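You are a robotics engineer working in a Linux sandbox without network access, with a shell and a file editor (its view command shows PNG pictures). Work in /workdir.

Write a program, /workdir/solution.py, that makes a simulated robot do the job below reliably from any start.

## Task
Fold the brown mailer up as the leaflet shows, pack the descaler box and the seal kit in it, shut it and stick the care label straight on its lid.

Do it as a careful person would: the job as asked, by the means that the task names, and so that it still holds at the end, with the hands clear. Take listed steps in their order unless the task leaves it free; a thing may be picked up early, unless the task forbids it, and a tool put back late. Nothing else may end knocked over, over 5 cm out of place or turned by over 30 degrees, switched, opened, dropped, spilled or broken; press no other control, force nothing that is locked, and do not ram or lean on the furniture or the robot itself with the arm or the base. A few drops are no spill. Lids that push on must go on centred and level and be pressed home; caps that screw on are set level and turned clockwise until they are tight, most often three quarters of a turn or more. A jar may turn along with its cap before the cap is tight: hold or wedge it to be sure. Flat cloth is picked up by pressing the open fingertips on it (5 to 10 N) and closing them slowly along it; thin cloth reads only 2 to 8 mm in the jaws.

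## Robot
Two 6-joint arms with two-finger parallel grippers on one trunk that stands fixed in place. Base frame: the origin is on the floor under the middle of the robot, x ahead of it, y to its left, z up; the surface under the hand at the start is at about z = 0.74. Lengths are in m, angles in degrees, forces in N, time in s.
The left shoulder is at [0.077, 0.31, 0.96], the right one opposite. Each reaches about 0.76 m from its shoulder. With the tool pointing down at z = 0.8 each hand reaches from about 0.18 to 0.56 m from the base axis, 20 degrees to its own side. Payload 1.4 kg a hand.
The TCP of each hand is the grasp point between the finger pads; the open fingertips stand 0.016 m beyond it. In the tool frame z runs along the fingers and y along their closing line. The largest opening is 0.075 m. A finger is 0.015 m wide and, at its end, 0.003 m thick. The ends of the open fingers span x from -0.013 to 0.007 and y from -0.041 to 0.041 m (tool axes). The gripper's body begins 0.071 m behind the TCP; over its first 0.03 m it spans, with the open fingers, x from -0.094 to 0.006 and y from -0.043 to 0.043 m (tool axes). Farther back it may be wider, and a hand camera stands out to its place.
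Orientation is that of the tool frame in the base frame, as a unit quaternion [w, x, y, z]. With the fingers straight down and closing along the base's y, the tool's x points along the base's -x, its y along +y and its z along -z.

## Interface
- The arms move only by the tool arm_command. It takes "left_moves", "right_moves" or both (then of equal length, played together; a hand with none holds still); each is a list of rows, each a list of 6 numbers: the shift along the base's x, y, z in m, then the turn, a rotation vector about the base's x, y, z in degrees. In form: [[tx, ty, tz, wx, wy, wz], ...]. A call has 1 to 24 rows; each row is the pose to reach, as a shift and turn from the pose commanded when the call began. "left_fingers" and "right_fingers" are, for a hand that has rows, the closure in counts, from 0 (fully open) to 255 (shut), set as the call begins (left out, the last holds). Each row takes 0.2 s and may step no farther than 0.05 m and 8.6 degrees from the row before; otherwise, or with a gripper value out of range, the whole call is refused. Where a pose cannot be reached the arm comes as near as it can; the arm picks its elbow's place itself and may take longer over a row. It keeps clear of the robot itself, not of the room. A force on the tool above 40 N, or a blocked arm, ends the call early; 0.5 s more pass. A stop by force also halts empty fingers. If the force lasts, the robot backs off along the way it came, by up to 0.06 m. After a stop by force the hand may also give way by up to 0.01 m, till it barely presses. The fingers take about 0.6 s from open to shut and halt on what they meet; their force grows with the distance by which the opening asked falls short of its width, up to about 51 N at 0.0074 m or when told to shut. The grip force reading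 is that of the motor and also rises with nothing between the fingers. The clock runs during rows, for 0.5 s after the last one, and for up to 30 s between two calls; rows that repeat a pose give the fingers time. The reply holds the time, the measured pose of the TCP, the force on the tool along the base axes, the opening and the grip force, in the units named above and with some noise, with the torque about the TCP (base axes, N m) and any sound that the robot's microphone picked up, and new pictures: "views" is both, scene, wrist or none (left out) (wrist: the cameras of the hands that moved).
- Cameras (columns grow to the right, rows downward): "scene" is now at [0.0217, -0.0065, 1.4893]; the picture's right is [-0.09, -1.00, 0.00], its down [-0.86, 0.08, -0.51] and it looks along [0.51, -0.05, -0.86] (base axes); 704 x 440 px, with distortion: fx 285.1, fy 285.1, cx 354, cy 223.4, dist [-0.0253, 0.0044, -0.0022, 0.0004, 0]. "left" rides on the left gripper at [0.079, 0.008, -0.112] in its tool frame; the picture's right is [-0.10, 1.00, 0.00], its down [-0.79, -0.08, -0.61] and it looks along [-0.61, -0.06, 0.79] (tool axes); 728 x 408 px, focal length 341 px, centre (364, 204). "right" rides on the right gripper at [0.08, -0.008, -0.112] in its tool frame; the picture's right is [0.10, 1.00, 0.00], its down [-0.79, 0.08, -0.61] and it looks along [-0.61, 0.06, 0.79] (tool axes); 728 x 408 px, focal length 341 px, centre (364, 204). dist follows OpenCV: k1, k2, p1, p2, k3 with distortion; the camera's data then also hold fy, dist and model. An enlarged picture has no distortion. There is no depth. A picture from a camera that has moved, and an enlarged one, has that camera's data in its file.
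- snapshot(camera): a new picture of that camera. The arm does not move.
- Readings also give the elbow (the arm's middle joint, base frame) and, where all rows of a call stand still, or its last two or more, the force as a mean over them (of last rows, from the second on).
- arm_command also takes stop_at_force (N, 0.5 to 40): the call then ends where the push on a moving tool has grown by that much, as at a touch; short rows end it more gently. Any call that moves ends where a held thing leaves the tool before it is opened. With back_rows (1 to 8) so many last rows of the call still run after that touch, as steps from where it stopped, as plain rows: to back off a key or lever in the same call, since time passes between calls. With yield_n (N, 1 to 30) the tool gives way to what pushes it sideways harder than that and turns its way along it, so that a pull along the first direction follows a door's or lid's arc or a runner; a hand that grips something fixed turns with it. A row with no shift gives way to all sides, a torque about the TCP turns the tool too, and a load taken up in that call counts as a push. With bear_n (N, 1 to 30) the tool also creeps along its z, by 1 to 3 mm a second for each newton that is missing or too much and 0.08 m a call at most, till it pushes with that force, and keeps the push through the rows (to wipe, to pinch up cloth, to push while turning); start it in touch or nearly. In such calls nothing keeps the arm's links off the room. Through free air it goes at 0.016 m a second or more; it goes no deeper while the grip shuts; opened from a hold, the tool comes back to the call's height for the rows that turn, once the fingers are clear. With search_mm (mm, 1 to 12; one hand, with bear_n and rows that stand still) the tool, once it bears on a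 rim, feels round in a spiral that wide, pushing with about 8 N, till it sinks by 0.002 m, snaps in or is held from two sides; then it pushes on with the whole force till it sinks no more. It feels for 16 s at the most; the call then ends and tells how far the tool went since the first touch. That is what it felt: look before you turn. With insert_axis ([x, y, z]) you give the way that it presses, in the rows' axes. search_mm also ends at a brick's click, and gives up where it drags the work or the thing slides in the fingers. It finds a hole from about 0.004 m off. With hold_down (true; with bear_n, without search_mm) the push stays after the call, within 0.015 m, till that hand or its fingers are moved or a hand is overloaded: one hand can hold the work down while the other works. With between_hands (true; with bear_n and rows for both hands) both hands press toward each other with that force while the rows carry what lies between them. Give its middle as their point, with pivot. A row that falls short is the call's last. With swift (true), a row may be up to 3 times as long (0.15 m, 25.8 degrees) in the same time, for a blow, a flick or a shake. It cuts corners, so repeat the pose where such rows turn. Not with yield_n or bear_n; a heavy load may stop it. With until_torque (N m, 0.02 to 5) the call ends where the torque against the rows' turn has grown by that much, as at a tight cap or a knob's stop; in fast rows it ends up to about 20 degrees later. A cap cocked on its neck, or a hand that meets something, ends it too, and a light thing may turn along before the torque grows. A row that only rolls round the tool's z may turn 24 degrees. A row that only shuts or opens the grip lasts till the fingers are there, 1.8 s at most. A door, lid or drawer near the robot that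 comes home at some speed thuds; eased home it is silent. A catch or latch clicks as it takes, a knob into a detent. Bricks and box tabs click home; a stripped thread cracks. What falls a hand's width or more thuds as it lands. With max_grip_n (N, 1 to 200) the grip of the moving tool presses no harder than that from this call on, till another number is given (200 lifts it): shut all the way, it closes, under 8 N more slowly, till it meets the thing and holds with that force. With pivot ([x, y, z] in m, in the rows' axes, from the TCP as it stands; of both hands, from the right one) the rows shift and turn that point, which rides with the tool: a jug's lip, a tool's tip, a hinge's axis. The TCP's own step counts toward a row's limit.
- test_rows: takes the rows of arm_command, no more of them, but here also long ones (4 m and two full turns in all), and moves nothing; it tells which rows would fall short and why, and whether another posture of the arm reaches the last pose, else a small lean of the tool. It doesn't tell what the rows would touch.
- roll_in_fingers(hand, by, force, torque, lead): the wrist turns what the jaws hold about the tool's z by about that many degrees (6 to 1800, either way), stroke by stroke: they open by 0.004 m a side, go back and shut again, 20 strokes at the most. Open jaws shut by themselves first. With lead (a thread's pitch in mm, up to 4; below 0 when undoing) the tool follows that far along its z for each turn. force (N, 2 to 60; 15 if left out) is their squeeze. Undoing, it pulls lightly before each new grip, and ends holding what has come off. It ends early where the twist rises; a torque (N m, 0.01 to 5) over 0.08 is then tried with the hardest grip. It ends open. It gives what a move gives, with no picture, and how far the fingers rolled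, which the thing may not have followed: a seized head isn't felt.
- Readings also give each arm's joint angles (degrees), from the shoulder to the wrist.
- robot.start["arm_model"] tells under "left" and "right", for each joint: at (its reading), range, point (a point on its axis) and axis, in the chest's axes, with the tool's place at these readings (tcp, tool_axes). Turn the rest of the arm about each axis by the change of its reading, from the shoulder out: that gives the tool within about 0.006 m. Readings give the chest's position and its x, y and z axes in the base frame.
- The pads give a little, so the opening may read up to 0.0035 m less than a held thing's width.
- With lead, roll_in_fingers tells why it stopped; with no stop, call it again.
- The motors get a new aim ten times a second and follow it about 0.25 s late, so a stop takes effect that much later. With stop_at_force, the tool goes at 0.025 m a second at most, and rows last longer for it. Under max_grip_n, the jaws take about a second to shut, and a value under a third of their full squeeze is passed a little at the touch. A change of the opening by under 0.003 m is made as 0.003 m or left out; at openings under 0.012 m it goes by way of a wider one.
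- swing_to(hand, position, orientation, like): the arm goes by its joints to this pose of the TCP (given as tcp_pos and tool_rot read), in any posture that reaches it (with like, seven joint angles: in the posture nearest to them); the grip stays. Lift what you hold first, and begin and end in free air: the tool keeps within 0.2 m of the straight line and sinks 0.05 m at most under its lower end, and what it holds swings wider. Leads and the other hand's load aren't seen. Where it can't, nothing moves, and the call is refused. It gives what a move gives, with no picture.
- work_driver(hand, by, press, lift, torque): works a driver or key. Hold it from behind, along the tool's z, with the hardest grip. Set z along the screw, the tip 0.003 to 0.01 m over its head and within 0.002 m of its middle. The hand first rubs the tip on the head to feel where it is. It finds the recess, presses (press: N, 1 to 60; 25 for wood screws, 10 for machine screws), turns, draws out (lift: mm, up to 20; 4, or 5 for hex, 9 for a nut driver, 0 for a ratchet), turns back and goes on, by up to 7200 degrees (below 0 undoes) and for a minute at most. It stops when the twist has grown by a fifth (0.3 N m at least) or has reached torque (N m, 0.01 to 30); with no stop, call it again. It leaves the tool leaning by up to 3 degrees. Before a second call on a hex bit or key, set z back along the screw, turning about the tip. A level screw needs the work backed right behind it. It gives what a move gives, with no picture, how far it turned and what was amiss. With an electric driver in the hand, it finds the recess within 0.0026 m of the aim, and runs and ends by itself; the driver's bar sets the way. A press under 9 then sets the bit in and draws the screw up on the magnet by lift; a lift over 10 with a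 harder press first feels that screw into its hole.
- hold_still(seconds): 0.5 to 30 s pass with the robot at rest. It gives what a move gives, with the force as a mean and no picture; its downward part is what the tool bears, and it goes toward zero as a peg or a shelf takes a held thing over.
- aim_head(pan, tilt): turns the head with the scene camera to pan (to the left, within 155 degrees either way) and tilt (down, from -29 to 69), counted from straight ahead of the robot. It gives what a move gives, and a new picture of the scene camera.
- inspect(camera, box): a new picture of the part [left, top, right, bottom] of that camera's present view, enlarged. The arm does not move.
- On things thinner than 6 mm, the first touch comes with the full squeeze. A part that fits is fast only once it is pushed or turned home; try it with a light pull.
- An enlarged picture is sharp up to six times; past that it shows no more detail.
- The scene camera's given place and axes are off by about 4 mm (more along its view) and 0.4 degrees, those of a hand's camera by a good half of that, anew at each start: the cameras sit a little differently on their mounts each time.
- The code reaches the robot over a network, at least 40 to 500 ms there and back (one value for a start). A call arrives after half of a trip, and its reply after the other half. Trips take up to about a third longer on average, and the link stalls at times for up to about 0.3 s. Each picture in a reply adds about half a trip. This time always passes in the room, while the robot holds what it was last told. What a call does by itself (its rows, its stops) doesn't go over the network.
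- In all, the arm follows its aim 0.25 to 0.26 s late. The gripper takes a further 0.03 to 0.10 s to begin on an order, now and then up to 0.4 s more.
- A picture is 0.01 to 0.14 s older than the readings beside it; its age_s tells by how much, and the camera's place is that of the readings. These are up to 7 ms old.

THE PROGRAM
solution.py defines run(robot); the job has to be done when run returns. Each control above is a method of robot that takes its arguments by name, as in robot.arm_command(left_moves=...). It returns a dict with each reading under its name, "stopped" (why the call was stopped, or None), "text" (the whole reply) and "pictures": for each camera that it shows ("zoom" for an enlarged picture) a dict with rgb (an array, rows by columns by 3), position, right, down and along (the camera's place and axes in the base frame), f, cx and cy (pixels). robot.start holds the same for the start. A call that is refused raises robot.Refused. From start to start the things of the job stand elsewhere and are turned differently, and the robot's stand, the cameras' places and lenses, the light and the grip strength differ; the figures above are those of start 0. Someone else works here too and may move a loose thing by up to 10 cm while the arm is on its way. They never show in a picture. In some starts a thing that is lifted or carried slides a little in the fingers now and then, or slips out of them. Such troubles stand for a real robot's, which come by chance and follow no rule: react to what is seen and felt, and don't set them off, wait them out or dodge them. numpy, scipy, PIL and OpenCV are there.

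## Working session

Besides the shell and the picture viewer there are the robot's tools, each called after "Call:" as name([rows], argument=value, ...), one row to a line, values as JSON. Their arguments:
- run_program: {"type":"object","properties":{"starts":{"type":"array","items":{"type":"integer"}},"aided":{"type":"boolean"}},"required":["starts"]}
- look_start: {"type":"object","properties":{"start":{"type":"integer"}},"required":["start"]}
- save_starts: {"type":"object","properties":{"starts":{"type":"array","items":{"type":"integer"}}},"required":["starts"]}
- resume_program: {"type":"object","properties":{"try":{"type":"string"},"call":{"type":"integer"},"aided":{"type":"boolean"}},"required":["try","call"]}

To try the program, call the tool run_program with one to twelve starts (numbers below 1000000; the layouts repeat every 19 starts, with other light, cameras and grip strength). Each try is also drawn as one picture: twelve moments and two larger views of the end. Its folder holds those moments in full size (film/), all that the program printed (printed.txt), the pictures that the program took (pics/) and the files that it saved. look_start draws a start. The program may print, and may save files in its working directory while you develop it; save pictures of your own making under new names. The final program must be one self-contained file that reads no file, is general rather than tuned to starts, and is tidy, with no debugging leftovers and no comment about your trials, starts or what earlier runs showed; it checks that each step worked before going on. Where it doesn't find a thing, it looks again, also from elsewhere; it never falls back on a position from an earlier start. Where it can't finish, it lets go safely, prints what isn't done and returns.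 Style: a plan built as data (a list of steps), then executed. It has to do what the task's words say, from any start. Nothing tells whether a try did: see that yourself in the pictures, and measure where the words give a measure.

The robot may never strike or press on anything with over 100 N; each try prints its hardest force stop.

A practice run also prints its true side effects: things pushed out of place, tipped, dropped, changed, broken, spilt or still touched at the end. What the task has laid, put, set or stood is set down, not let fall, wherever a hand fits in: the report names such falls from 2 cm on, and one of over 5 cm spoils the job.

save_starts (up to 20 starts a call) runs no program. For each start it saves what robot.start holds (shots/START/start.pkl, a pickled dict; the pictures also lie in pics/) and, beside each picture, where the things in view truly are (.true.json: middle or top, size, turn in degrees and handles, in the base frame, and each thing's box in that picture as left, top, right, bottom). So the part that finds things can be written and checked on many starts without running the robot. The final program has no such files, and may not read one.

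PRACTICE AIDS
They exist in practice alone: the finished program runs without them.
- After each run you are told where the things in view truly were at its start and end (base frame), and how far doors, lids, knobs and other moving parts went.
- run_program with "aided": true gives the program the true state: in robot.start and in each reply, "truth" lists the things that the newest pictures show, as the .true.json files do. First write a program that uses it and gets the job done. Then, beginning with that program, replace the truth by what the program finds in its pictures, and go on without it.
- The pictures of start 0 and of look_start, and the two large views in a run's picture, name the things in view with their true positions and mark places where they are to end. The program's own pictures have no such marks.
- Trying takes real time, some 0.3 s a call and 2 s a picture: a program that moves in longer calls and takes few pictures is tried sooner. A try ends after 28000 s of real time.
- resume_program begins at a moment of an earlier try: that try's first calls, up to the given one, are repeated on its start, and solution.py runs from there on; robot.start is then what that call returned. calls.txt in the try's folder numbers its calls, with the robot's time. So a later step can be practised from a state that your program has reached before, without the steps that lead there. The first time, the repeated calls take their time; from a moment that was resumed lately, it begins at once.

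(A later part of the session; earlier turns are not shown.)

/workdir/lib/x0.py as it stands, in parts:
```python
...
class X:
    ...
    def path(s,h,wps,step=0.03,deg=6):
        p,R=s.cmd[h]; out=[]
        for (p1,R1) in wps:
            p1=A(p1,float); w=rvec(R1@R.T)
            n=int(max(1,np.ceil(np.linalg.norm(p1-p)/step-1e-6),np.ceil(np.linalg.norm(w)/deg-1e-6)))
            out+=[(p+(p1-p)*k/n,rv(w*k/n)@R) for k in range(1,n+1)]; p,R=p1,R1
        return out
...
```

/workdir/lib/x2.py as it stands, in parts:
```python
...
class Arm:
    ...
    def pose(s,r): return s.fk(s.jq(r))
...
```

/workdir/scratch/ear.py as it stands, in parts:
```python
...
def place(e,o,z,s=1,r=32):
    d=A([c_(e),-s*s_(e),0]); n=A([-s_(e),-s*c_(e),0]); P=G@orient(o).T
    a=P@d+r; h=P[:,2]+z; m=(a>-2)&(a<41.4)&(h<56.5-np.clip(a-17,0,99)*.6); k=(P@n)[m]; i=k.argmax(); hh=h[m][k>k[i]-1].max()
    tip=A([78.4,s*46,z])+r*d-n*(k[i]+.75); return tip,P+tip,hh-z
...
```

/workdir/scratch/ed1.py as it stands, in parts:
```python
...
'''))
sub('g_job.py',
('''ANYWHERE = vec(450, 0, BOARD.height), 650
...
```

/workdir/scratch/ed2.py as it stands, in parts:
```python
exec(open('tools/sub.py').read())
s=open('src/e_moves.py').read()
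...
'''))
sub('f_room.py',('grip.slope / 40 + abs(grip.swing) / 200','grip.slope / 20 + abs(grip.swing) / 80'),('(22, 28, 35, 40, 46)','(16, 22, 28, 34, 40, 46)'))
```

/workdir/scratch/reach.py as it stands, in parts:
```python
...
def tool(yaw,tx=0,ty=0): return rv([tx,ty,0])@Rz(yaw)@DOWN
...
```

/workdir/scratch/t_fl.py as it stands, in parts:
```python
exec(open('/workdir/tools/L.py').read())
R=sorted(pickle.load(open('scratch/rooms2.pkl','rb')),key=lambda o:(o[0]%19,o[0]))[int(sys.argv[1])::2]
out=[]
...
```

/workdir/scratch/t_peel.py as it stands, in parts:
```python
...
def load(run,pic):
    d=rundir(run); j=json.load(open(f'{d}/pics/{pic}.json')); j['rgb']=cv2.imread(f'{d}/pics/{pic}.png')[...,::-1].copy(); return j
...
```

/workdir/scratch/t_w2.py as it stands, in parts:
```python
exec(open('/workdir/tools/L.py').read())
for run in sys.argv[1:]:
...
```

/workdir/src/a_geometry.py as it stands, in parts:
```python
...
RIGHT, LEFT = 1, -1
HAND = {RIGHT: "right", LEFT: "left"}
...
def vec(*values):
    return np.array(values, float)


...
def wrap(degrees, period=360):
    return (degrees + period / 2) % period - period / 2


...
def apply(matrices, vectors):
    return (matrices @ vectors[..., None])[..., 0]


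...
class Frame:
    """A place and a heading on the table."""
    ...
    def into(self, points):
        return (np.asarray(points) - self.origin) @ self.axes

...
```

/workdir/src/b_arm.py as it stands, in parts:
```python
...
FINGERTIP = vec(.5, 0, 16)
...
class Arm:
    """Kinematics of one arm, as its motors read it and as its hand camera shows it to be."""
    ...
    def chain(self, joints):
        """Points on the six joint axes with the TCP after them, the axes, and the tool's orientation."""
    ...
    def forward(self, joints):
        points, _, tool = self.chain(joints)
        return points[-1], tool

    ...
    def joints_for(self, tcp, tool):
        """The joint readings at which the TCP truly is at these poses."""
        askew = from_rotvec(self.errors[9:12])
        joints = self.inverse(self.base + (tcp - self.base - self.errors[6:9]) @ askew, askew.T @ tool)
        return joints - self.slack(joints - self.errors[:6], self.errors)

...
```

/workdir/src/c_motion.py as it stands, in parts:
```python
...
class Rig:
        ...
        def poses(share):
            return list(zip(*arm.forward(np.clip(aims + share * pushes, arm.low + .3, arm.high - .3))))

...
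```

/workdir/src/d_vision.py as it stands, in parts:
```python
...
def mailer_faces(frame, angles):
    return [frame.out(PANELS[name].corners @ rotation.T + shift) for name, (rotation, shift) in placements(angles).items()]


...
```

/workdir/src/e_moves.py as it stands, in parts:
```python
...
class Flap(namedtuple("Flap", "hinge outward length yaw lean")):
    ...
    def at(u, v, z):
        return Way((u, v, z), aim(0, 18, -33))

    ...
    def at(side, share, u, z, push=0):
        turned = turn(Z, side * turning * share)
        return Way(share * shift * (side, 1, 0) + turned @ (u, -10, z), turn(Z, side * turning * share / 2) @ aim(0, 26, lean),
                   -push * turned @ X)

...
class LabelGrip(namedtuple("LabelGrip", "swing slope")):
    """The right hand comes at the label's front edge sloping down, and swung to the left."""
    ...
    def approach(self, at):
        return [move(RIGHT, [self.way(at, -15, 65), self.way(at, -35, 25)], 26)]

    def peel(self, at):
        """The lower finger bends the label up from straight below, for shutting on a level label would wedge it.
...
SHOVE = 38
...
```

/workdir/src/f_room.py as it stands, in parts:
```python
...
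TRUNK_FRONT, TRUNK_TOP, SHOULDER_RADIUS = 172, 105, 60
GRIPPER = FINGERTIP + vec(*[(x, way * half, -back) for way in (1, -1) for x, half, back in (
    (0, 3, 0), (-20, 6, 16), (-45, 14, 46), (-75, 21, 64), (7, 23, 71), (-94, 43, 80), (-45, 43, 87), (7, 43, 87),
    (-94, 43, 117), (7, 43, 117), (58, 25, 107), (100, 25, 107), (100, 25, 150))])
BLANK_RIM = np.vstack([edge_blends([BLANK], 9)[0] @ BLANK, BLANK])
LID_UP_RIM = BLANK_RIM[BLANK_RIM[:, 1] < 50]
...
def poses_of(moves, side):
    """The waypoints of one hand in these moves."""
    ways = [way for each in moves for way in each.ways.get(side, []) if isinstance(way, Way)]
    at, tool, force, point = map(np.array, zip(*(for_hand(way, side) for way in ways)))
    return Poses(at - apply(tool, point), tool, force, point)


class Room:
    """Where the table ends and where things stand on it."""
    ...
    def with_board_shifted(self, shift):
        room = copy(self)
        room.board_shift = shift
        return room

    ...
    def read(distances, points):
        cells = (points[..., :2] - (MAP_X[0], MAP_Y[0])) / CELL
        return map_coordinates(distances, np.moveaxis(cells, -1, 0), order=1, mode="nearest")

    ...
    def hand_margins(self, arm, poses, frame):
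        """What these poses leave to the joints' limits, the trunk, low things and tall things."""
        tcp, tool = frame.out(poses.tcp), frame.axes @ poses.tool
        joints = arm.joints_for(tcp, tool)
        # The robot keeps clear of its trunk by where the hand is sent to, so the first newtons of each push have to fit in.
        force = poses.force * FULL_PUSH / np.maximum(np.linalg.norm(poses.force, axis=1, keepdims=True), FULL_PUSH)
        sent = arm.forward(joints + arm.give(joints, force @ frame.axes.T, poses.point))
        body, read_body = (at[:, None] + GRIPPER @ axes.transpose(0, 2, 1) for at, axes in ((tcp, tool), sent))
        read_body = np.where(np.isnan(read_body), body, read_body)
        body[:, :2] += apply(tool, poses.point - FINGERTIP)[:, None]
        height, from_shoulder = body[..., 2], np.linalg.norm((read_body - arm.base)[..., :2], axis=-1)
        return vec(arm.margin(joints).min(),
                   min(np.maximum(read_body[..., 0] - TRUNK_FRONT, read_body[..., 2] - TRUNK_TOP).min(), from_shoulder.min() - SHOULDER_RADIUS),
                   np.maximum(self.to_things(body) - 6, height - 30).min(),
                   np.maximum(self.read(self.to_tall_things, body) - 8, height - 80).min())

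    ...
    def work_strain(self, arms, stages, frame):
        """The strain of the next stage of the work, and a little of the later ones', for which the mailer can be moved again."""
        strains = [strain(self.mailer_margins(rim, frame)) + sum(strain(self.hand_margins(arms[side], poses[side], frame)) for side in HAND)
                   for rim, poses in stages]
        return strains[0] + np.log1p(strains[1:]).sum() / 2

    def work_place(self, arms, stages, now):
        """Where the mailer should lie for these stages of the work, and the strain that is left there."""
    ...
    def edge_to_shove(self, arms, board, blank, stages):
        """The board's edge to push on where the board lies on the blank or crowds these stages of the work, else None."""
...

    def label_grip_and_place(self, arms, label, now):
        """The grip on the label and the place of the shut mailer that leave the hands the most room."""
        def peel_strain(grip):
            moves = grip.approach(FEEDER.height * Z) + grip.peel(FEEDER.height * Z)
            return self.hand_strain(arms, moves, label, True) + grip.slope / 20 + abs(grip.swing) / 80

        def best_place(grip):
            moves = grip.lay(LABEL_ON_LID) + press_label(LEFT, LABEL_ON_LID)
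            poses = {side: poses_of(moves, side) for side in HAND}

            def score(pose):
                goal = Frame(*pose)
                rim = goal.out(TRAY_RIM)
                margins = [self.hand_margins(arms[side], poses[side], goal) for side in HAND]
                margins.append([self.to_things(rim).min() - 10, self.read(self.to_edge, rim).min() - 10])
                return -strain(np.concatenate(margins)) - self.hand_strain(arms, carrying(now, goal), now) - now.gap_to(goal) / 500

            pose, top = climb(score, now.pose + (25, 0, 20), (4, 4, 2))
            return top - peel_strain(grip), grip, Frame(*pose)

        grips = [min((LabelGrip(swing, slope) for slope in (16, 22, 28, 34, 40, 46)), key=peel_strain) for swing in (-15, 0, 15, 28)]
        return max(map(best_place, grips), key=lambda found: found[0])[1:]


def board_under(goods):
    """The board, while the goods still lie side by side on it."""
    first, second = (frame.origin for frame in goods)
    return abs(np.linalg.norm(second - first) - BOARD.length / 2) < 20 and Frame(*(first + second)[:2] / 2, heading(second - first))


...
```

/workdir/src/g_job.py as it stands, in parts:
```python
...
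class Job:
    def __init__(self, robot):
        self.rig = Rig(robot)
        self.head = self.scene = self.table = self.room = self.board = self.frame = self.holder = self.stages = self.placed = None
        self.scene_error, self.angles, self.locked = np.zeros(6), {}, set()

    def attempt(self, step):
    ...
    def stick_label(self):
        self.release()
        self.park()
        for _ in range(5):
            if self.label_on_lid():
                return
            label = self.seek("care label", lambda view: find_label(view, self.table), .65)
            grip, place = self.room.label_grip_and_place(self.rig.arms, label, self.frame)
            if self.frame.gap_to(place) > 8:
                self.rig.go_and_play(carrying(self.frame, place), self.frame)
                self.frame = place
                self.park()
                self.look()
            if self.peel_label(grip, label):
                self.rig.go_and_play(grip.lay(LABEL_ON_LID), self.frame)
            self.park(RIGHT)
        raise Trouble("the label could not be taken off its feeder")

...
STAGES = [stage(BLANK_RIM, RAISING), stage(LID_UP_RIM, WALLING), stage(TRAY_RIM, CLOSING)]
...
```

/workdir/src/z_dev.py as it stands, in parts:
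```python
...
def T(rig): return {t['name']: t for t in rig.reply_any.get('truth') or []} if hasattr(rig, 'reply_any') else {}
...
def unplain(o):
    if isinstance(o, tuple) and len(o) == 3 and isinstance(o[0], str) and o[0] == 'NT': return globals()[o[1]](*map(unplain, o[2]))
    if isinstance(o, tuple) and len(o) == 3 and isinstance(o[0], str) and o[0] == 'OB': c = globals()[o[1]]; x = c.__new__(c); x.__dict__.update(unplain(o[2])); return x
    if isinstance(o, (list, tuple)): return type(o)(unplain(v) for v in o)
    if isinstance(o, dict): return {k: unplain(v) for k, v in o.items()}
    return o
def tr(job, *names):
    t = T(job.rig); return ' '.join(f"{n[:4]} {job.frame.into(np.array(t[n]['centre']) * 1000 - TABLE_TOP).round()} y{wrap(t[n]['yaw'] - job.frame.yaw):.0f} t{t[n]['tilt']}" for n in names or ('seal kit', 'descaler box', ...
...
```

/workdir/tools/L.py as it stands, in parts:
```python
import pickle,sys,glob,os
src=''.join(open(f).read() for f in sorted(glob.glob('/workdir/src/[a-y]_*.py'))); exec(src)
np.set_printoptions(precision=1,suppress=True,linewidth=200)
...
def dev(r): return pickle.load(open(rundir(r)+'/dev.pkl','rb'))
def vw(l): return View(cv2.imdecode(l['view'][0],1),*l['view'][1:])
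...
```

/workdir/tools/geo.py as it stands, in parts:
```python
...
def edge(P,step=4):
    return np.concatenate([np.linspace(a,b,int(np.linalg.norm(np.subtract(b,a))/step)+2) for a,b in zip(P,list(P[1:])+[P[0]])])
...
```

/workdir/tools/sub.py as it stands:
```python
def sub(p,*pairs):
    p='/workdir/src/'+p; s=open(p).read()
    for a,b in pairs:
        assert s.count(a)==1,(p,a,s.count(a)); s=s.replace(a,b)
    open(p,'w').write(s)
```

```bash
cd /workdir && cat > scratch/t_wp.py <<'EOF'
exec(open('/workdir/tools/L.py').read())
st=pickle.load(open(sorted(glob.glob('/workdir/shots/*/start.pkl'))[0],'rb')); arms={s:Arm(s,st) for s in HAND}
R=sorted(pickle.load(open('scratch/rooms2.pkl','rb')),key=lambda o:(o[0]%19,-o[0])); seen={}; out={}
for s,r in R:
    if seen.get(s%19,0)>=(4 if s%19==11 else 1): continue
    seen[s%19]=seen.get(s%19,0)+1
    v=vw(r); f=Frame(*r['frame']); goods=[Frame(*g) for g in r['goods']]
    room=Room(v,r['table'],mailer_faces(f,{}),goods,r['label'] is not None and Frame(*r['label']))
    board=board_under(goods); edge=room.edge_to_shove(arms,board,f,STAGES[1:2])
    if edge: room=room.with_board_shifted(-SHOVE*edge.axes@X)
    o=[]
    for k in range(3):
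        f,strain_=room.work_place(arms,STAGES[k:],f); o.append(f'{f.pose.round().astype(int)} {strain_:.1f}')
    print(s%19,s,'shove' if edge else '-',*o,flush=True)
EOF
grep -n "touch" src/e_moves.py | head; grep -n "GRIPPER" src/*.py; cp -r src scratch/src_bak_135; python3 scratch/t_wp.py > scratch/o0.txt &
sleep 3; cd /workdir; python3 - <<'EOF'
exec(open('tools/sub.py').read())
sub('f_room.py',
('''GRIPPER = FINGERTIP + vec(*[(x, way * half, -back) for way in (1, -1) for x, half, back in (
    (0, 3, 0), (-20, 6, 16), (-45, 14, 46), (-75, 21, 64), (7, 23, 71), (-94, 43, 80), (-45, 43, 87), (7, 43, 87),
    (-94, 43, 117), (7, 43, 117), (58, 25, 107), (100, 25, 107), (100, 25, 150))])
''','''# Corners of a hand: their x, half their width when the jaws are shut, and how far they lie behind the fingertips.
FINGER = (0, 3, 0), (-20, 6, 16), (-45, 14, 46), (-75, 21, 64)
BODY = (7, 23, 71), (-94, 43, 80), (-45, 43, 87), (7, 43, 87), (-94, 43, 117), (7, 43, 117), (58, 25, 107), (100, 25, 107), (100, 25, 150)
GRIPPER = FINGERTIP + vec(*[(x, way * half, -back) for way in (1, -1) for x, half, back in FINGER + BODY])
SPREADING = vec(*[way * Y * (corner in FINGER) for way in (1, -1) for corner in FINGER + BODY])
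'''),
('''        body, read_body = (at[:, None] + GRIPPER @ axes.transpose(0, 2, 1) for at, axes in ((tcp, tool), sent))
        read_body = np.where(np.isnan(read_body), body, read_body)
        body[:, :2] += apply(tool, poses.point - FINGERTIP)[:, None]
''','''        corners = GRIPPER + SPREADING * np.abs(poses.point[:, 1, None, None])
        body, read_body = (at[:, None] + corners @ axes.transpose(0, 2, 1) for at, axes in ((tcp, tool), sent))
        read_body = np.where(np.isnan(read_body), body, read_body)
'''))
EOF
python3 scratch/t_wp.py > scratch/o1.txt; wait; paste -d'\n' scratch/o0.txt scratch/o1.txt
```

```text
430:        return Way(at + vec(0, v, z), turn(X, -self.slope) @ turn(Z, self.swing) @ aim(-90, 0, -90), touch=(0, -jaws / 2))
482:    return [move(LEFT, [Way((u, 0, z), aim(90, tilt), touch=(6, 0)) for u, z in stage], OPEN, step=step)
src/f_room.py:5:GRIPPER = FINGERTIP + vec(*[(x, way * half, -back) for way in (1, -1) for x, half, back in (
src/f_room.py:79:        body, read_body = (at[:, None] + GRIPPER @ axes.transpose(0, 2, 1) for at, axes in ((tcp, tool), sent))
0 703 shove [365 -61 -97] 1.0 [397 -55 -93] 0.9 [397 -55 -93] 0.1
0 703 shove [365 -61 -97] 1.0 [397 -55 -93] 0.9 [397 -55 -93] 0.1
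1 704 - [367   4 -96] 0.6 [371  -6 -96] 0.8 [359  -9 -91] 0.3
1 704 - [367   4 -96] 0.6 [371  -6 -96] 0.8 [359  -9 -91] 0.3
2 610 - [387 -86 -93] 0.5 [389 -80 -92] 0.6 [389 -80 -92] 0.1
2 610 - [387 -86 -93] 0.5 [389 -80 -92] 0.6 [389 -80 -92] 0.1
3 611 - [397 -12 -90] 0.5 [399 -11 -90] 0.2 [403 -18 -94] 0.2
3 611 - [397 -12 -90] 0.5 [399 -11 -90] 0.2 [403 -18 -94] 0.2
4 1011 shove [407 -50 -92] 0.4 [407 -50 -90] 0.3 [411 -51 -92] 0.3
4 1011 shove [407 -50 -92] 0.4 [407 -50 -90] 0.3 [411 -51 -92] 0.3
5 404 shove [378  40 -93] 0.5 [380  37 -91] 0.3 [ 378   25 -101] 0.1
5 404 shove [377  37 -92] 0.5 [379  36 -91] 0.3 [ 375   25 -100] 0.1
6 405 shove [409 -31 -91] 0.6 [411 -30 -90] 0.3 [411 -28 -95] 0.2
6 405 shove [409 -31 -91] 0.6 [411 -30 -90] 0.3 [411 -28 -95] 0.2
7 406 - [396  11 -92] 1.0 [399  12 -90] 0.9 [401  25 -99] 0.4
7 406 - [395   9 -91] 1.0 [399  12 -90] 0.9 [401  25 -99] 0.4
8 407 - [409 -41 -92] 0.4 [411 -36 -90] 0.3 [413 -37 -92] 0.2
8 407 - [409 -41 -92] 0.5 [411 -36 -90] 0.3 [413 -37 -92] 0.2
9 427 - [399 -21 -89] 1.0 [397 -12 -87] 0.7 [405 -18 -96] 0.2
9 427 - [395 -21 -88] 1.0 [397 -12 -87] 0.7 [405 -18 -96] 0.2
10 409 shove [353 -40 -94] 3.5 [375 -52 -90] 1.7 [381 -16 -91] 0.2
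10 409 shove [353 -40 -94] 3.5 [375 -52 -90] 1.7 [381 -16 -91] 0.2
11 733 shove [ 327   38 -106] 6.8 [373  71 -90] 1.0 [371  55 -98] 0.3
11 733 shove [ 327   38 -106] 6.8 [373  71 -90] 1.0 [371  55 -98] 0.3
11 714 shove [ 334   37 -106] 5.7 [376  61 -90] 1.2 [367  55 -95] 0.3
11 714 shove [ 334   37 -106] 5.7 [376  61 -90] 1.2 [367  55 -95] 0.3
11 695 shove [ 327   53 -106] 5.1 [373  82 -94] 1.2 [363  56 -95] 0.3
11 695 shove [ 327   53 -106] 5.1 [373  82 -94] 1.2 [363  56 -95] 0.3
11 676 shove [ 321   69 -105] 7.7 [377  72 -93] 1.1 [367  49 -96] 0.3
11 676 shove [ 321   69 -105] 7.7 [377  72 -93] 1.1 [367  49 -96] 0.3
12 715 - [393 -49 -91] 0.4 [391 -95 -90] 0.3 [391 -63 -90] 0.1
12 715 - [393 -49 -91] 0.4 [391 -95 -90] 0.3 [391 -63 -90] 0.1
13 602 - [371 -83 -90] 1.0 [377 -92 -90] 0.7 [377 -59 -98] 0.1
13 602 - [373 -83 -90] 1.0 [377 -92 -90] 0.7 [377 -59 -98] 0.1
14 603 - [ 360 -120  -96] 1.2 [ 375 -120  -93] 0.8 [385 -61 -88] 0.1
14 603 - [ 360 -117  -96] 1.2 [ 375 -120  -93] 0.8 [385 -61 -88] 0.1
15 604 - [ 400 -105  -93] 1.0 [ 399 -107  -90] 0.5 [405 -96 -90] 0.2
15 604 - [402 -99 -92] 1.0 [ 401 -105  -90] 0.5 [405 -96 -90] 0.2
16 605 - [367 -83 -96] 0.6 [409 -66 -90] 0.3 [413 -57 -92] 0.2
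16 605 - [367 -83 -96] 0.6 [409 -66 -90] 0.3 [413 -57 -92] 0.2
17 720 - [367  13 -96] 0.6 [371   0 -91] 0.6 [369 -15 -97] 0.2
17 720 - [367  10 -95] 0.7 [371   0 -91] 0.6 [369 -15 -97] 0.2
18 721 shove [368 -57 -92] 0.6 [379 -46 -86] 0.4 [387 -46 -90] 0.1
18 721 shove [368 -57 -92] 0.6 [379 -46 -86] 0.4 [387 -46 -90] 0.1
```

```bash
cd /workdir && cat > scratch/t_lg.py <<'EOF'
import sys
t=open('/workdir/tools/L.py').read()
if sys.argv[1]=='old': t=t.replace('/workdir/src/[a-y]','/workdir/scratch/src_bak_135/[a-y]')
exec(t)
st=pickle.load(open(sorted(glob.glob('/workdir/shots/*/start.pkl'))[0],'rb')); arms={s:Arm(s,st) for s in HAND}
D=dev('135.733'); r=D['rooms'][2]; v=vw(r); f=Frame(*r['frame']); room=Room(v,r['table'],mailer_faces(f,{}),[Frame(*g) for g in r['goods']],Frame(*r['label']))
g,s_=room.work_place(arms,STAGES,f); print(f.pose,g.pose,round(s_,1),room.work_strain(arms,STAGES,Frame(344,7,-102)).round(1))
R=sorted(pickle.load(open('scratch/rooms2.pkl','rb')),key=lambda o:(o[0]%19,-o[0])); seen={}
for s,r in R:
    if s%19 in seen or r['label'] is None: continue
    seen[s%19]=1
    v=vw(r); f=Frame(*r['frame']); room=Room(v,r['table'],mailer_faces(f,{}),[Frame(*g) for g in r['goods']],Frame(*r['label']))
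    f,_=room.work_place(arms,STAGES[2:],Frame(390,-20,-92)); grip,place=room.label_grip_and_place(arms,Frame(*r['label']),f)
    print(s%19,tuple(grip),place.pose.round().astype(int),flush=True)
EOF
python3 scratch/t_lg.py old > scratch/o0.txt & cd /workdir; python3 scratch/t_lg.py new > scratch/o1.txt; wait; paste scratch/o0.txt scratch/o1.txt; grep -n -B3 -A6 "Trying" runs/135_start703/printed.txt | cut -c1-300; python3 tools/lg.py 135.703 478 490 | cut -c1-200
```

```text
[ 284.3  101.2 -106.1] [ 334.3   29.2 -107.1] 5.6 7.5	[ 284.3  101.2 -106.1] [ 334.3   29.2 -107.1] 5.6 7.5
0 (0, 40) [423 -32 -74]	0 (0, 40) [423 -32 -74]
1 (28, 22) [384 -17 -83]	1 (28, 22) [384 -17 -83]
2 (0, 40) [423 -32 -74]	2 (0, 40) [423 -32 -74]
3 (0, 16) [440 -25 -75]	3 (0, 16) [440 -25 -75]
4 (0, 22) [433 -24 -75]	4 (0, 22) [433 -24 -75]
5 (0, 22) [428  -2 -73]	5 (0, 22) [428  -2 -73]
6 (0, 22) [404 -26 -73]	6 (0, 22) [404 -26 -73]
7 (28, 16) [386  12 -76]	7 (28, 16) [386  12 -76]
8 (0, 16) [404 -22 -73]	8 (0, 16) [404 -22 -73]
9 (0, 22) [434 -26 -76]	9 (0, 22) [434 -26 -76]
10 (15, 16) [408 -27 -80]	10 (15, 16) [408 -27 -80]
11 (28, 28) [414  49 -78]	11 (28, 28) [414  49 -78]
12 (0, 16) [432 -21 -73]	12 (0, 16) [432 -21 -73]
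13 (0, 16) [410 -41 -75]	13 (0, 16) [410 -41 -75]
14 (0, 16) [417 -50 -77]	14 (0, 16) [417 -50 -77]
15 (0, 16) [423 -41 -76]	15 (0, 16) [423 -41 -76]
16 (0, 16) [426 -39 -77]	16 (0, 16) [426 -39 -77]
17 (28, 16) [396 -26 -84]	17 (28, 16) [396 -26 -84]
18 (15, 28) [412 -18 -78]	18 (15, 28) [412 -18 -78]
107-  #479 [407.5 -53.2 -73.2] e[ 3.5  1.8 -0.2] s0.96 tf=113/88
108-  label [ 1.3 -2.2  0. ] 0.8 78 0.96
109-   ! 483 right hand out of reach, approached as far as the arm can: row 1 (row 1: the arm would meet the robot's body; short by 0.008 m and 0.0 degrees)
110:Trying again to stick the label on the lid, as a hand fell short of its path.
111-   ! 487 right hand out of reach, approached as far as the arm can: row 2 (row 2: the arm would meet the robot's body; short by 0.01 m and 0.0 degrees)
112-  #493 [407.5 -53.2 -73.3] e[ 3.5  1.8 -0.3] s0.98 tf=113/88
113-  goal [389. -21. -92.] [112. 152.  90.] [32. 42. 61. 23.] [67. 48. 41. 49.] 0.09 now 11.62
114-  #501 [388.5 -23.6 -91.2] e[ 3.5  2.4 -0.2] s0.96 tf=113/88
115-  goal [388.5 -23.6 -91.2] [115. 153.  90.] [30. 44. 59. 23.] [70. 45. 41. 49.] 0.09 now 0.09
116-  #508 [388.6 -23.8 -91.2] e[ 3.6  2.2 -0.2] s0.97 tf=113/88
#478 l[-529 -96 191]e[0 0 1]w0 @[404. -55. 0.] -73.0 t0
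#480 r[ 296 -219 141]e[2 0 1]w0 
#481 r[ 289 -238 100]e[1 0 0]w26 
#483 r[ 290 -235 88]e[-1 -1 8]w26 
#486 r[ 290 -235 88]e[0 1 0]w48 l[-541 21 192]e[0 0 0]w0 
#487 r[ 288 -242 95]e[ 12 38 -31]w48 
#490 r[ 289 -241 111]e[1 1 1]w48 l[-541 21 192]e[0 0 0]w0 
```

```bash
cd /workdir && sed -n 405,490p src/e_moves.py
```

```text
def carrying(start, goal, lean=-18):
    """Both hands take the tray between them and slide it to another place; in its frame at the start."""
    shift, turning = start.into(goal.origin), wrap(goal.yaw - start.yaw)

    def at(side, share, u, z, push=0):
        turned = turn(Z, side * turning * share)
        return Way(share * shift * (side, 1, 0) + turned @ (u, -10, z), turn(Z, side * turning * share / 2) @ aim(0, 26, lean),
                   -push * turned @ X)

    stages = ([(0, 115, 90), (0, 95, 28)], [(0, 83, 28), (0, 83, 28, 4)], [(share, 83, 28, 4) for share in np.linspace(0, 1, 9)],
              [(1, 86, 28), (1, 100, 30), (1, 120, 95)])
    return [Move({side: [at(side, *each) for each in stage] for side in HAND}, 0, step)
            for stage, step in zip(stages, (25, 5, 15, 15))]


LABEL_ON_LID = vec(20, 0, 60)
LABEL_OVERSHOOT = vec(2.5, 4, 0)  # The label comes to lie this far beyond where the fingers bring it.


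class LabelGrip(namedtuple("LabelGrip", "swing slope")):
    """The right hand comes at the label's front edge sloping down, and swung to the left."""

    def way(self, at, v, z, jaws=0):
        """Places the tip of the lower finger."""
        return Way(at + vec(0, v, z), turn(X, -self.slope) @ turn(Z, self.swing) @ aim(-90, 0, -90), touch=(0, -jaws / 2))

    def approach(self, at):
        return [move(RIGHT, [self.way(at, -15, 65), self.way(at, -35, 25)], 26)]

    def peel(self, at):
        """The lower finger bends the label up from straight below, for shutting on a level label would wedge it.

        The jaws shut by stages, so that this finger never rises past the label's level and tips its glue onto the feeder.
        """
        rise = sin(self.slope) / cos(self.slope)
        grip = vec(-10, (3 - abs(self.swing) / 35) * rise - 1.4)
        low = grip - 3.25 * vec(sin(self.slope), cos(self.slope))
        below = vec(low[0], -3.5 - (LABEL.width / 2 + low[0]) * rise)
        moves = [move(RIGHT, [self.way(at, *below - (24, -5), 26)], grip=200),
                 move(RIGHT, [self.way(at, *below, 26), self.way(at, *low, 26)], step=4)]
        for jaws in (19.5, 13, 6.5):
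            moves += [move(RIGHT, [self.way(at, *grip, jaws)], jaws), move(RIGHT, [self.way(at, *low, jaws)])]
        return moves + [move(RIGHT, [self.way(at, *grip)] * 3 + [self.way(at, -11, 11), self.way(at, -13, 21), self.way(at, -15, 65)], 0, step=5)]

    def lay(self, at):
        """The left hand pins the label to the lid while the gluey right finger is drawn out from under it."""
        def pin(u, z, push=0):
            return Way((u - at[0], at[1] + 9, at[2] + z), aim(90, 35, 10), -push * Z)

        way, at = self._replace(slope=max(self.slope, 35)).way, at - LABEL_OVERSHOOT
        return [Move({RIGHT: [way(at, -15, 70)], LEFT: [pin(120, 70)]}, 0),
                move(RIGHT, [way(at, -4, 18)], step=10),
                move(RIGHT, [way(at, -10, 2)], step=3, wait=2),
                move(LEFT, [pin(22, 30), pin(22, 8)]),
                move(LEFT, [pin(22, 1), pin(22, 1, 10)], step=4),
                move(RIGHT, [way(at, -7, 8)], 12, wait=2),
                move(RIGHT, [way(at, -33, 8)], step=3),
                move(RIGHT, [way(at, -36, 40), way(at, -15, 70)], step=8),
                move(LEFT, [pin(22, 2), pin(22, 30), pin(150, 70)])]


def press_label(side, at):
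    """Dabs the label all over, from its middle outward."""
    spots = sorted(grid([-32, -11, 11, 32], [-17, 0, 17], [0]), key=lambda spot: abs(spot[0]))
    dabs = [Way((at + spot) * (side, 1, 1) + z * Z, aim(0, 15, -15), -push * Z)
            for spot in spots for z, push in ((6, 0), (.5, 4), (.5, 4), (6, 0))]
    return [move(side, [Way((100, 0, 120), aim(0, 15, -15)), dabs[0]._replace(at=dabs[0].at + 25 * Z)], 0),
            move(side, dabs, step=12), move(side, [110, resting()])]


SHOVE = 38


def shove_board(tilt, height, depth):
    """Both fingers of the open left hand push the board along -u, in a frame on its edge."""
    stages = [(-10, 90)], [(-10, 10)], [(-8, height), (depth, height), (depth - 6, 6)], [(depth - 10, 110)]
    return [move(LEFT, [Way((u, 0, z), aim(90, tilt), touch=(6, 0)) for u, z in stage], OPEN, step=step)
            for stage, step in zip(stages, (25, 25, 4, 25))]


def pin_down(side, at, lean, force):
    return [move(side, [Way(at + z * Z, aim(0, 10, lean), -push * Z) for z, push in stage], 0)
            for stage in ([(90, 0)], [(9, 0), (2.5, 0), (2.5, force)], [(3, 0), (110, 0)])]
```

```bash
cd /workdir && python3 - <<'EOF'
exec(open('tools/sub.py').read())
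sub('f_room.py',('FINGER = (0, 3, 0), (-20, 6, 16), (-45, 14, 46), (-75, 21, 64)\n','FINGER = (0, 3, 0), (-20, 6, 16), (-45, 14, 46), (-75, 21, 64), (-94, 21, 72)\n'))
EOF
sed -n 100,135p runs/135_start703/printed.txt | cut -c1-200; cat > scratch/t_703.py <<'EOF'
exec(open('/workdir/tools/L.py').read())
import inspect
print(inspect.getsource if 0 else '')
f=sorted(glob.glob('/workdir/runs/135_start703/s32_*.pkl')+glob.glob('/workdir/runs/135_start703/s31_*.pkl'))[-1]; print(f)
J=unplain(pickle.load(open(f,'rb'))[2]); print(J.keys() if isinstance(J,dict) else type(J))
EOF
python3 scratch/t_703.py; sed -n '/^def plain/,/^def tr(/p' src/z_dev.py; python3 scratch/t_wp.py > scratch/o1.txt; cat scratch/o1.txt
```

```text
[31] crease the tuck flap h-0.3  #452 [378.4 -56.2 -88.7] e[ 3.4  1.8 -0.7] s0.57 lid=0/-1 tf=42/44

[32] shut the lid h-0.3 h-2.2  #463 [378.4 -56.2 -88.6] e[ 3.4  1.8 -0.6] s0.97 lid=90/92 tf=113/88

[33] stick the label on the lid  #466 [378.4 -56.3 -88.6] e[ 3.4  1.7 -0.6] s0.96 tf=113/88
  label [-111.5   65.7    0. ] 31.0 60 0
  #479 [407.5 -53.2 -73.2] e[ 3.5  1.8 -0.2] s0.96 tf=113/88
  label [ 1.3 -2.2  0. ] 0.8 78 0.96
   ! 483 right hand out of reach, approached as far as the arm can: row 1 (row 1: the arm would meet the robot's body; short by 0.008 m and 0.0 degrees)
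Trying again to stick the label on the lid, as a hand fell short of its path.
   ! 487 right hand out of reach, approached as far as the arm can: row 2 (row 2: the arm would meet the robot's body; short by 0.01 m and 0.0 degrees)
  #493 [407.5 -53.2 -73.3] e[ 3.5  1.8 -0.3] s0.98 tf=113/88
  goal [389. -21. -92.] [112. 152.  90.] [32. 42. 61. 23.] [67. 48. 41. 49.] 0.09 now 11.62
  #501 [388.5 -23.6 -91.2] e[ 3.5  2.4 -0.2] s0.96 tf=113/88
  goal [388.5 -23.6 -91.2] [115. 153.  90.] [30. 44. 59. 23.] [70. 45. 41. 49.] 0.09 now 0.09
  #508 [388.6 -23.8 -91.2] e[ 3.6  2.2 -0.2] s0.97 tf=113/88
  label [-55.6  77.9   0. ] 4.0 60 0
  #521 [396.9 -30.7 -84.4] e[ 2.9  4.3 -0.4] s0.96 tf=113/88
  label [ 1.7 -0.9  0. ] 0.4 77 0.99
  label [ 0.  99.1  0. ] 0.4 77 0.27
  peel_label (True, (28, 40), array([ 297.4, -398.3,  -90.9]))
  #550 [396.9 -33.  -84.4] e[ 2.9  2.  -0.4] s0.97 tf=113/88
  label [-4.9 -2.1  0. ] -0.9 60 0.68

[34] press the label on  #552 [396.9 -33.  -84.4] e[ 2.9  2.  -0.4] s0.97 tf=113/88
  label [-4.9 -2.1  0. ] -0.9 60 0.68
  #560 [396.9 -32.9 -84.4] e[ 2.9  2.1 -0.4] s0.96 tf=113/88
  label [-4.9 -2.1  0. ] -0.9 60 0.68

[35] take the hands awayMOVED
  #50 descaler box [-9. 31.  0.] near 75 in clear the board out of the way
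  #50 seal kit [-9. 30.  0.] near 77 in clear the board out of the way
  #50 care set board [-9. 30.  0.] near 66 in clear the board out of the way
  #255 brown mailer [14.  7.  0.] near 136 in make room for folding the walls
  #473 brown mailer [29.  5.  0.] near 96 in stick the label on the lid

/workdir/runs/135_start703/s32_463.pkl
<class '__main__.Job'>
def plain(o):
    if isinstance(o, tuple) and hasattr(o, '_fields'): return ('NT', type(o).__name__, [plain(v) for v in o])
    if isinstance(o, (list, tuple)): return type(o)(plain(v) for v in o)
    if isinstance(o, dict): return {k: plain(v) for k, v in o.items()}
    if type(o).__name__ in ('Job', 'Rig', 'Arm', 'Room', 'Frame'): return ('OB', type(o).__name__, {k: plain(v) for k, v in o.__dict__.items() if k not in ('robot', 'reply')})
    return o
def unplain(o):
    if isinstance(o, tuple) and len(o) == 3 and isinstance(o[0], str) and o[0] == 'NT': return globals()[o[1]](*map(unplain, o[2]))
    if isinstance(o, tuple) and len(o) == 3 and isinstance(o[0], str) and o[0] == 'OB': c = globals()[o[1]]; x = c.__new__(c); x.__dict__.update(unplain(o[2])); return x
    if isinstance(o, (list, tuple)): return type(o)(unplain(v) for v in o)
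    if isinstance(o, dict): return {k: unplain(v) for k, v in o.items()}
    return o
def tr(job, *names):
0 703 shove [365 -61 -97] 1.0 [397 -55 -93] 0.9 [397 -55 -93] 0.1
1 704 - [367   4 -96] 0.6 [371  -6 -96] 0.8 [359  -9 -91] 0.3
2 610 - [387 -86 -93] 0.5 [389 -80 -92] 0.6 [389 -80 -92] 0.1
3 611 - [397 -12 -90] 0.5 [399 -11 -90] 0.2 [403 -18 -94] 0.2
4 1011 shove [407 -50 -92] 0.5 [407 -50 -90] 0.3 [411 -51 -92] 0.3
5 404 shove [377  37 -92] 0.5 [379  36 -91] 0.3 [ 375   25 -100] 0.1
6 405 shove [409 -31 -91] 0.6 [411 -30 -90] 0.3 [411 -28 -95] 0.2
7 406 - [395   9 -91] 1.0 [399  12 -90] 0.9 [401  25 -99] 0.4
8 407 - [409 -41 -92] 0.5 [411 -36 -90] 0.3 [413 -37 -92] 0.2
9 427 - [395 -21 -88] 1.0 [397 -12 -87] 0.7 [405 -18 -96] 0.2
10 409 shove [353 -40 -94] 3.5 [375 -52 -90] 1.7 [381 -16 -91] 0.2
11 733 shove [ 327   37 -106] 6.8 [373  70 -90] 1.0 [371  55 -98] 0.3
11 714 shove [ 334   37 -106] 5.7 [376  61 -90] 1.2 [367  55 -95] 0.3
11 695 shove [ 327   53 -106] 5.1 [373  82 -94] 1.2 [363  56 -95] 0.3
11 676 shove [ 321   69 -105] 7.7 [375  67 -90] 0.9 [367  49 -96] 0.3
12 715 - [393 -49 -91] 0.4 [391 -95 -90] 0.3 [391 -63 -90] 0.1
13 602 - [373 -83 -90] 1.0 [377 -92 -90] 0.7 [377 -59 -98] 0.1
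14 603 - [ 360 -117  -96] 1.2 [ 375 -120  -93] 0.8 [385 -61 -88] 0.1
15 604 - [402 -99 -92] 1.0 [ 401 -105  -90] 0.5 [405 -96 -90] 0.2
16 605 - [367 -83 -96] 0.6 [409 -66 -90] 0.3 [413 -57 -92] 0.2
17 720 - [367  10 -95] 0.7 [371   0 -91] 0.6 [369 -15 -97] 0.2
18 721 shove [368 -57 -92] 0.6 [379 -46 -86] 0.4 [387 -46 -90] 0.1
```

```bash
cd /workdir && cat > scratch/t_703.py <<'EOF'
exec(open('/workdir/tools/L.py').read())
J=unplain(pickle.load(open('/workdir/runs/135_start703/s32_463.pkl','rb'))[2]); arms=J.rig.arms; room=J.room
D=dev('135.703'); label=Frame(297.4,-398.3,-90.9)
print(room.label_grip_and_place(arms,label,J.frame)[0])
for swing in (-15,0,15,28):
    print(swing,[ (slope,room.hand_margins(arms[RIGHT],poses_of(g.approach(75*Z)+g.peel(75*Z),RIGHT),label)[:2].round().astype(int).tolist()) for slope in (28,34,40,46) for g in [LabelGrip(swing,slope)]])
for n,step,name,k,r,meas,goal in D['log']:
    if n in (481,483,487):
        arm=arms[RIGHT]; j=arm.joints_for(*goal[RIGHT]); tcp,tool=arm.forward(j); pts=arm.chain(j)[0]
        b=tcp+GRIPPER@tool.T; fs=np.linalg.norm((b-arm.base)[:,:2],axis=1); tr=np.maximum(b[:,0]-172,b[:,2]-105)
        print(n,j,'tcp',tcp,'shoulder',fs.min(),b[fs.argmin()],'trunk',tr.min(),b[tr.argmin()],'pts',pts[3:6].round().tolist(),arm.base)
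EOF
python3 scratch/t_703.py
```

```text
LabelGrip(swing=0, slope=40)
-15 [(28, [-57, -13]), (34, [-31, -7]), (40, [-20, 0]), (46, [-7, 7])]
0 [(28, [8, -9]), (34, [15, -2]), (40, [22, 4]), (46, [31, 8])]
15 [(28, [61, -7]), (34, [66, -2]), (40, [71, 1]), (46, [76, 5])]
28 [(28, [62, -8]), (34, [77, 1]), (40, [92, 8]), (46, [107, 13])]
481 [-67.4 -11.1  75.5   1.  -46.4  34.4] tcp [ 251.7 -401.7  113.9] shoulder 72.00783804510809 [ 132.1 -302.4  181.2] trunk 12.87928508769457 [ 174.3 -495.   117.9] pts [[110.0, -419.0, 284.0], [122.0, -448.0, 217.0], [122.0, -448.0, 217.0]] [  60.1 -300.1  220. ]
483 [-66.2  -1.9  76.4  -9.6 -46.3  34.9] tcp [ 256.3 -403.6   93.6] shoulder 75.4202027678615 [ 135.3 -306.1  160.9] trunk 1.9662515367721198 [ 174.  -397.2  104.8] pts [[114.0, -423.0, 264.0], [127.0, -452.0, 197.0], [127.0, -452.0, 197.0]] [  60.1 -300.1  220. ]
487 [-82.3 -18.1  69.2  29.9 -51.1  13.1] tcp [ 211.2 -403.8  142.6] shoulder 31.53571649430522 [  91.4 -303.7  208.3] trunk 35.33554105837243 [ 207.3 -423.2  137.5] pts [[79.0, -437.0, 318.0], [80.0, -449.0, 245.0], [80.0, -449.0, 245.0]] [  60.1 -300.1  220. ]
```

```bash
cd /workdir && grep -n "OVERSHOOT\|LABEL_ON_LID = \|at - \|at + (" scratch/src_bak_132/e_moves.py | head; cat > scratch/t_lab.py <<'EOF'
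exec(open('/workdir/tools/L.py').read())
for d in sorted(sum((glob.glob(f'/workdir/runs/{r}_start*') for r in sys.argv[1:]),[])):
    if not os.path.exists(d+'/dev.pkl'): continue
    D=pickle.load(open(d+'/dev.pkl','rb')); s=int(d.split('start')[1]); T={}
    for n,step,name,k,r,meas,goal in D['log']: T.update({x['name']:x for x in r.get('truth') or []})
    if 'care label' not in T: continue
    m,l=T['brown mailer'],T['care label']; F=Frame(*np.array(m['centre'][:2])*1000,m['yaw']); p=F.into(np.array(l['centre'])*1000)
    if abs(p[0])<80: print(d[-12:],s%19,p[:2],wrap(l['yaw']-m['yaw']),end=' | ')
EOF
python3 scratch/t_lab.py 130 131 133 134 135
```

```text
242:        return way._replace(at=way.at - 10 * vec(cos(slope), 0, sin(slope)), force=way.force - .5 * X)
341:    return [move(side, [resting(90), Way((170, -20, 200), aim(90, 22)), caps[0]._replace(at=caps[0].at + (0, -10, 40), force=0 * Z)], CAP_JAWS),
421:LABEL_ON_LID = vec(20, 0, 60)
130_start601 12 [24.3  4.4] -2.0 | 130_start602 13 [23.5  0.5] -1.0 | 130_start603 14 [21.1  2.3] -1.0 | 130_start604 15 [24.6  5. ] -1.0 | 130_start605 16 [21.3  5. ] -1.0 | 130_start606 17 [23.4  2.2] -1.0 | 130_start607 18 [20.5  4.5] 0.0 | 130_start608 0 [19.9  3. ] 0.0 | 130_start609 1 [20.9  0.6] -1.0 | 130_start610 2 [22.5  0.7] -1.0 | 130_start611 3 [22.6  5.6] -1.0 | 135_start676 11 [20.  -2.2] -1.0 | 135_start703 0 [15.9 -1.7] -1.0 | 135_start704 1 [18.4 -4.9] -1.0 | 135_start715 12 [19.4 -0. ] -1.0 | 135_start720 17 [18.2 -1.4] -2.0 | 135_start721 18 [18.7 -3.6] -1.0 | 135_start733 11 [19.3 -2.1] -3.0 | 
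```

```bash
cd /workdir && python3 - <<'EOF'
exec(open('tools/sub.py').read())
sub('e_moves.py',('LABEL_OVERSHOOT = vec(2.5, 4, 0)','LABEL_OVERSHOOT = vec(1.5, 2.5, 0)'))
sub('f_room.py',
('''    def label_grip_and_place(self, arms, label, now):
        """The grip on the label and the place of the shut mailer that leave the hands the most room."""
''','''    def label_grip_and_place(self, arms, label, now, tried):
        """The grip on the label, a fresh one if it can be, and the place of the shut mailer that leave the hands the most room."""
'''),
('''grip.slope / 20 + abs(grip.swing) / 80
''','''grip.slope / 20 + abs(grip.swing) / 80 + tried.count(grip) / 2
'''))
sub('g_job.py',
('''        self.scene_error, self.angles, self.locked = np.zeros(6), {}, set()
''','''        self.scene_error, self.angles, self.locked, self.label_grips = np.zeros(6), {}, set(), []
'''),
('''self.room.label_grip_and_place(self.rig.arms, label, self.frame)
''','''self.room.label_grip_and_place(self.rig.arms, label, self.frame, self.label_grips)
            self.label_grips.append(grip)
'''))
EOF
cat > scratch/t_703.py <<'EOF'
exec(open('/workdir/tools/L.py').read())
J=unplain(pickle.load(open('/workdir/runs/135_start703/s32_463.pkl','rb'))[2]); arms=J.rig.arms; room=J.room
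label=Frame(297.4,-398.3,-90.9); tried=[]
for _ in range(4):
    g,p=room.label_grip_and_place(arms,label,J.frame,tried); tried.append(g); print(g,p.pose)
EOF
python3 scratch/t_703.py; grep -n "label_grip_and_place\|label_grips" src/z_dev.py; cat src/[a-y]_*.py > solution.py; python3 -c "import solution; print(len(solution.PLAN))"; python3 -m pyflakes solution.py 2>/dev/null | head; wc solution.py; rm -rf __pycache__
```

```text
LabelGrip(swing=0, slope=40) [411.4 -52.2 -72.6]
LabelGrip(swing=28, slope=40) [399.4 -56.2 -78.6]
LabelGrip(swing=0, slope=46) [403.4 -60.2 -76.6]
LabelGrip(swing=28, slope=46) [391.4 -56.2 -82.6]
36
  2200  13336 110878 solution.py
```

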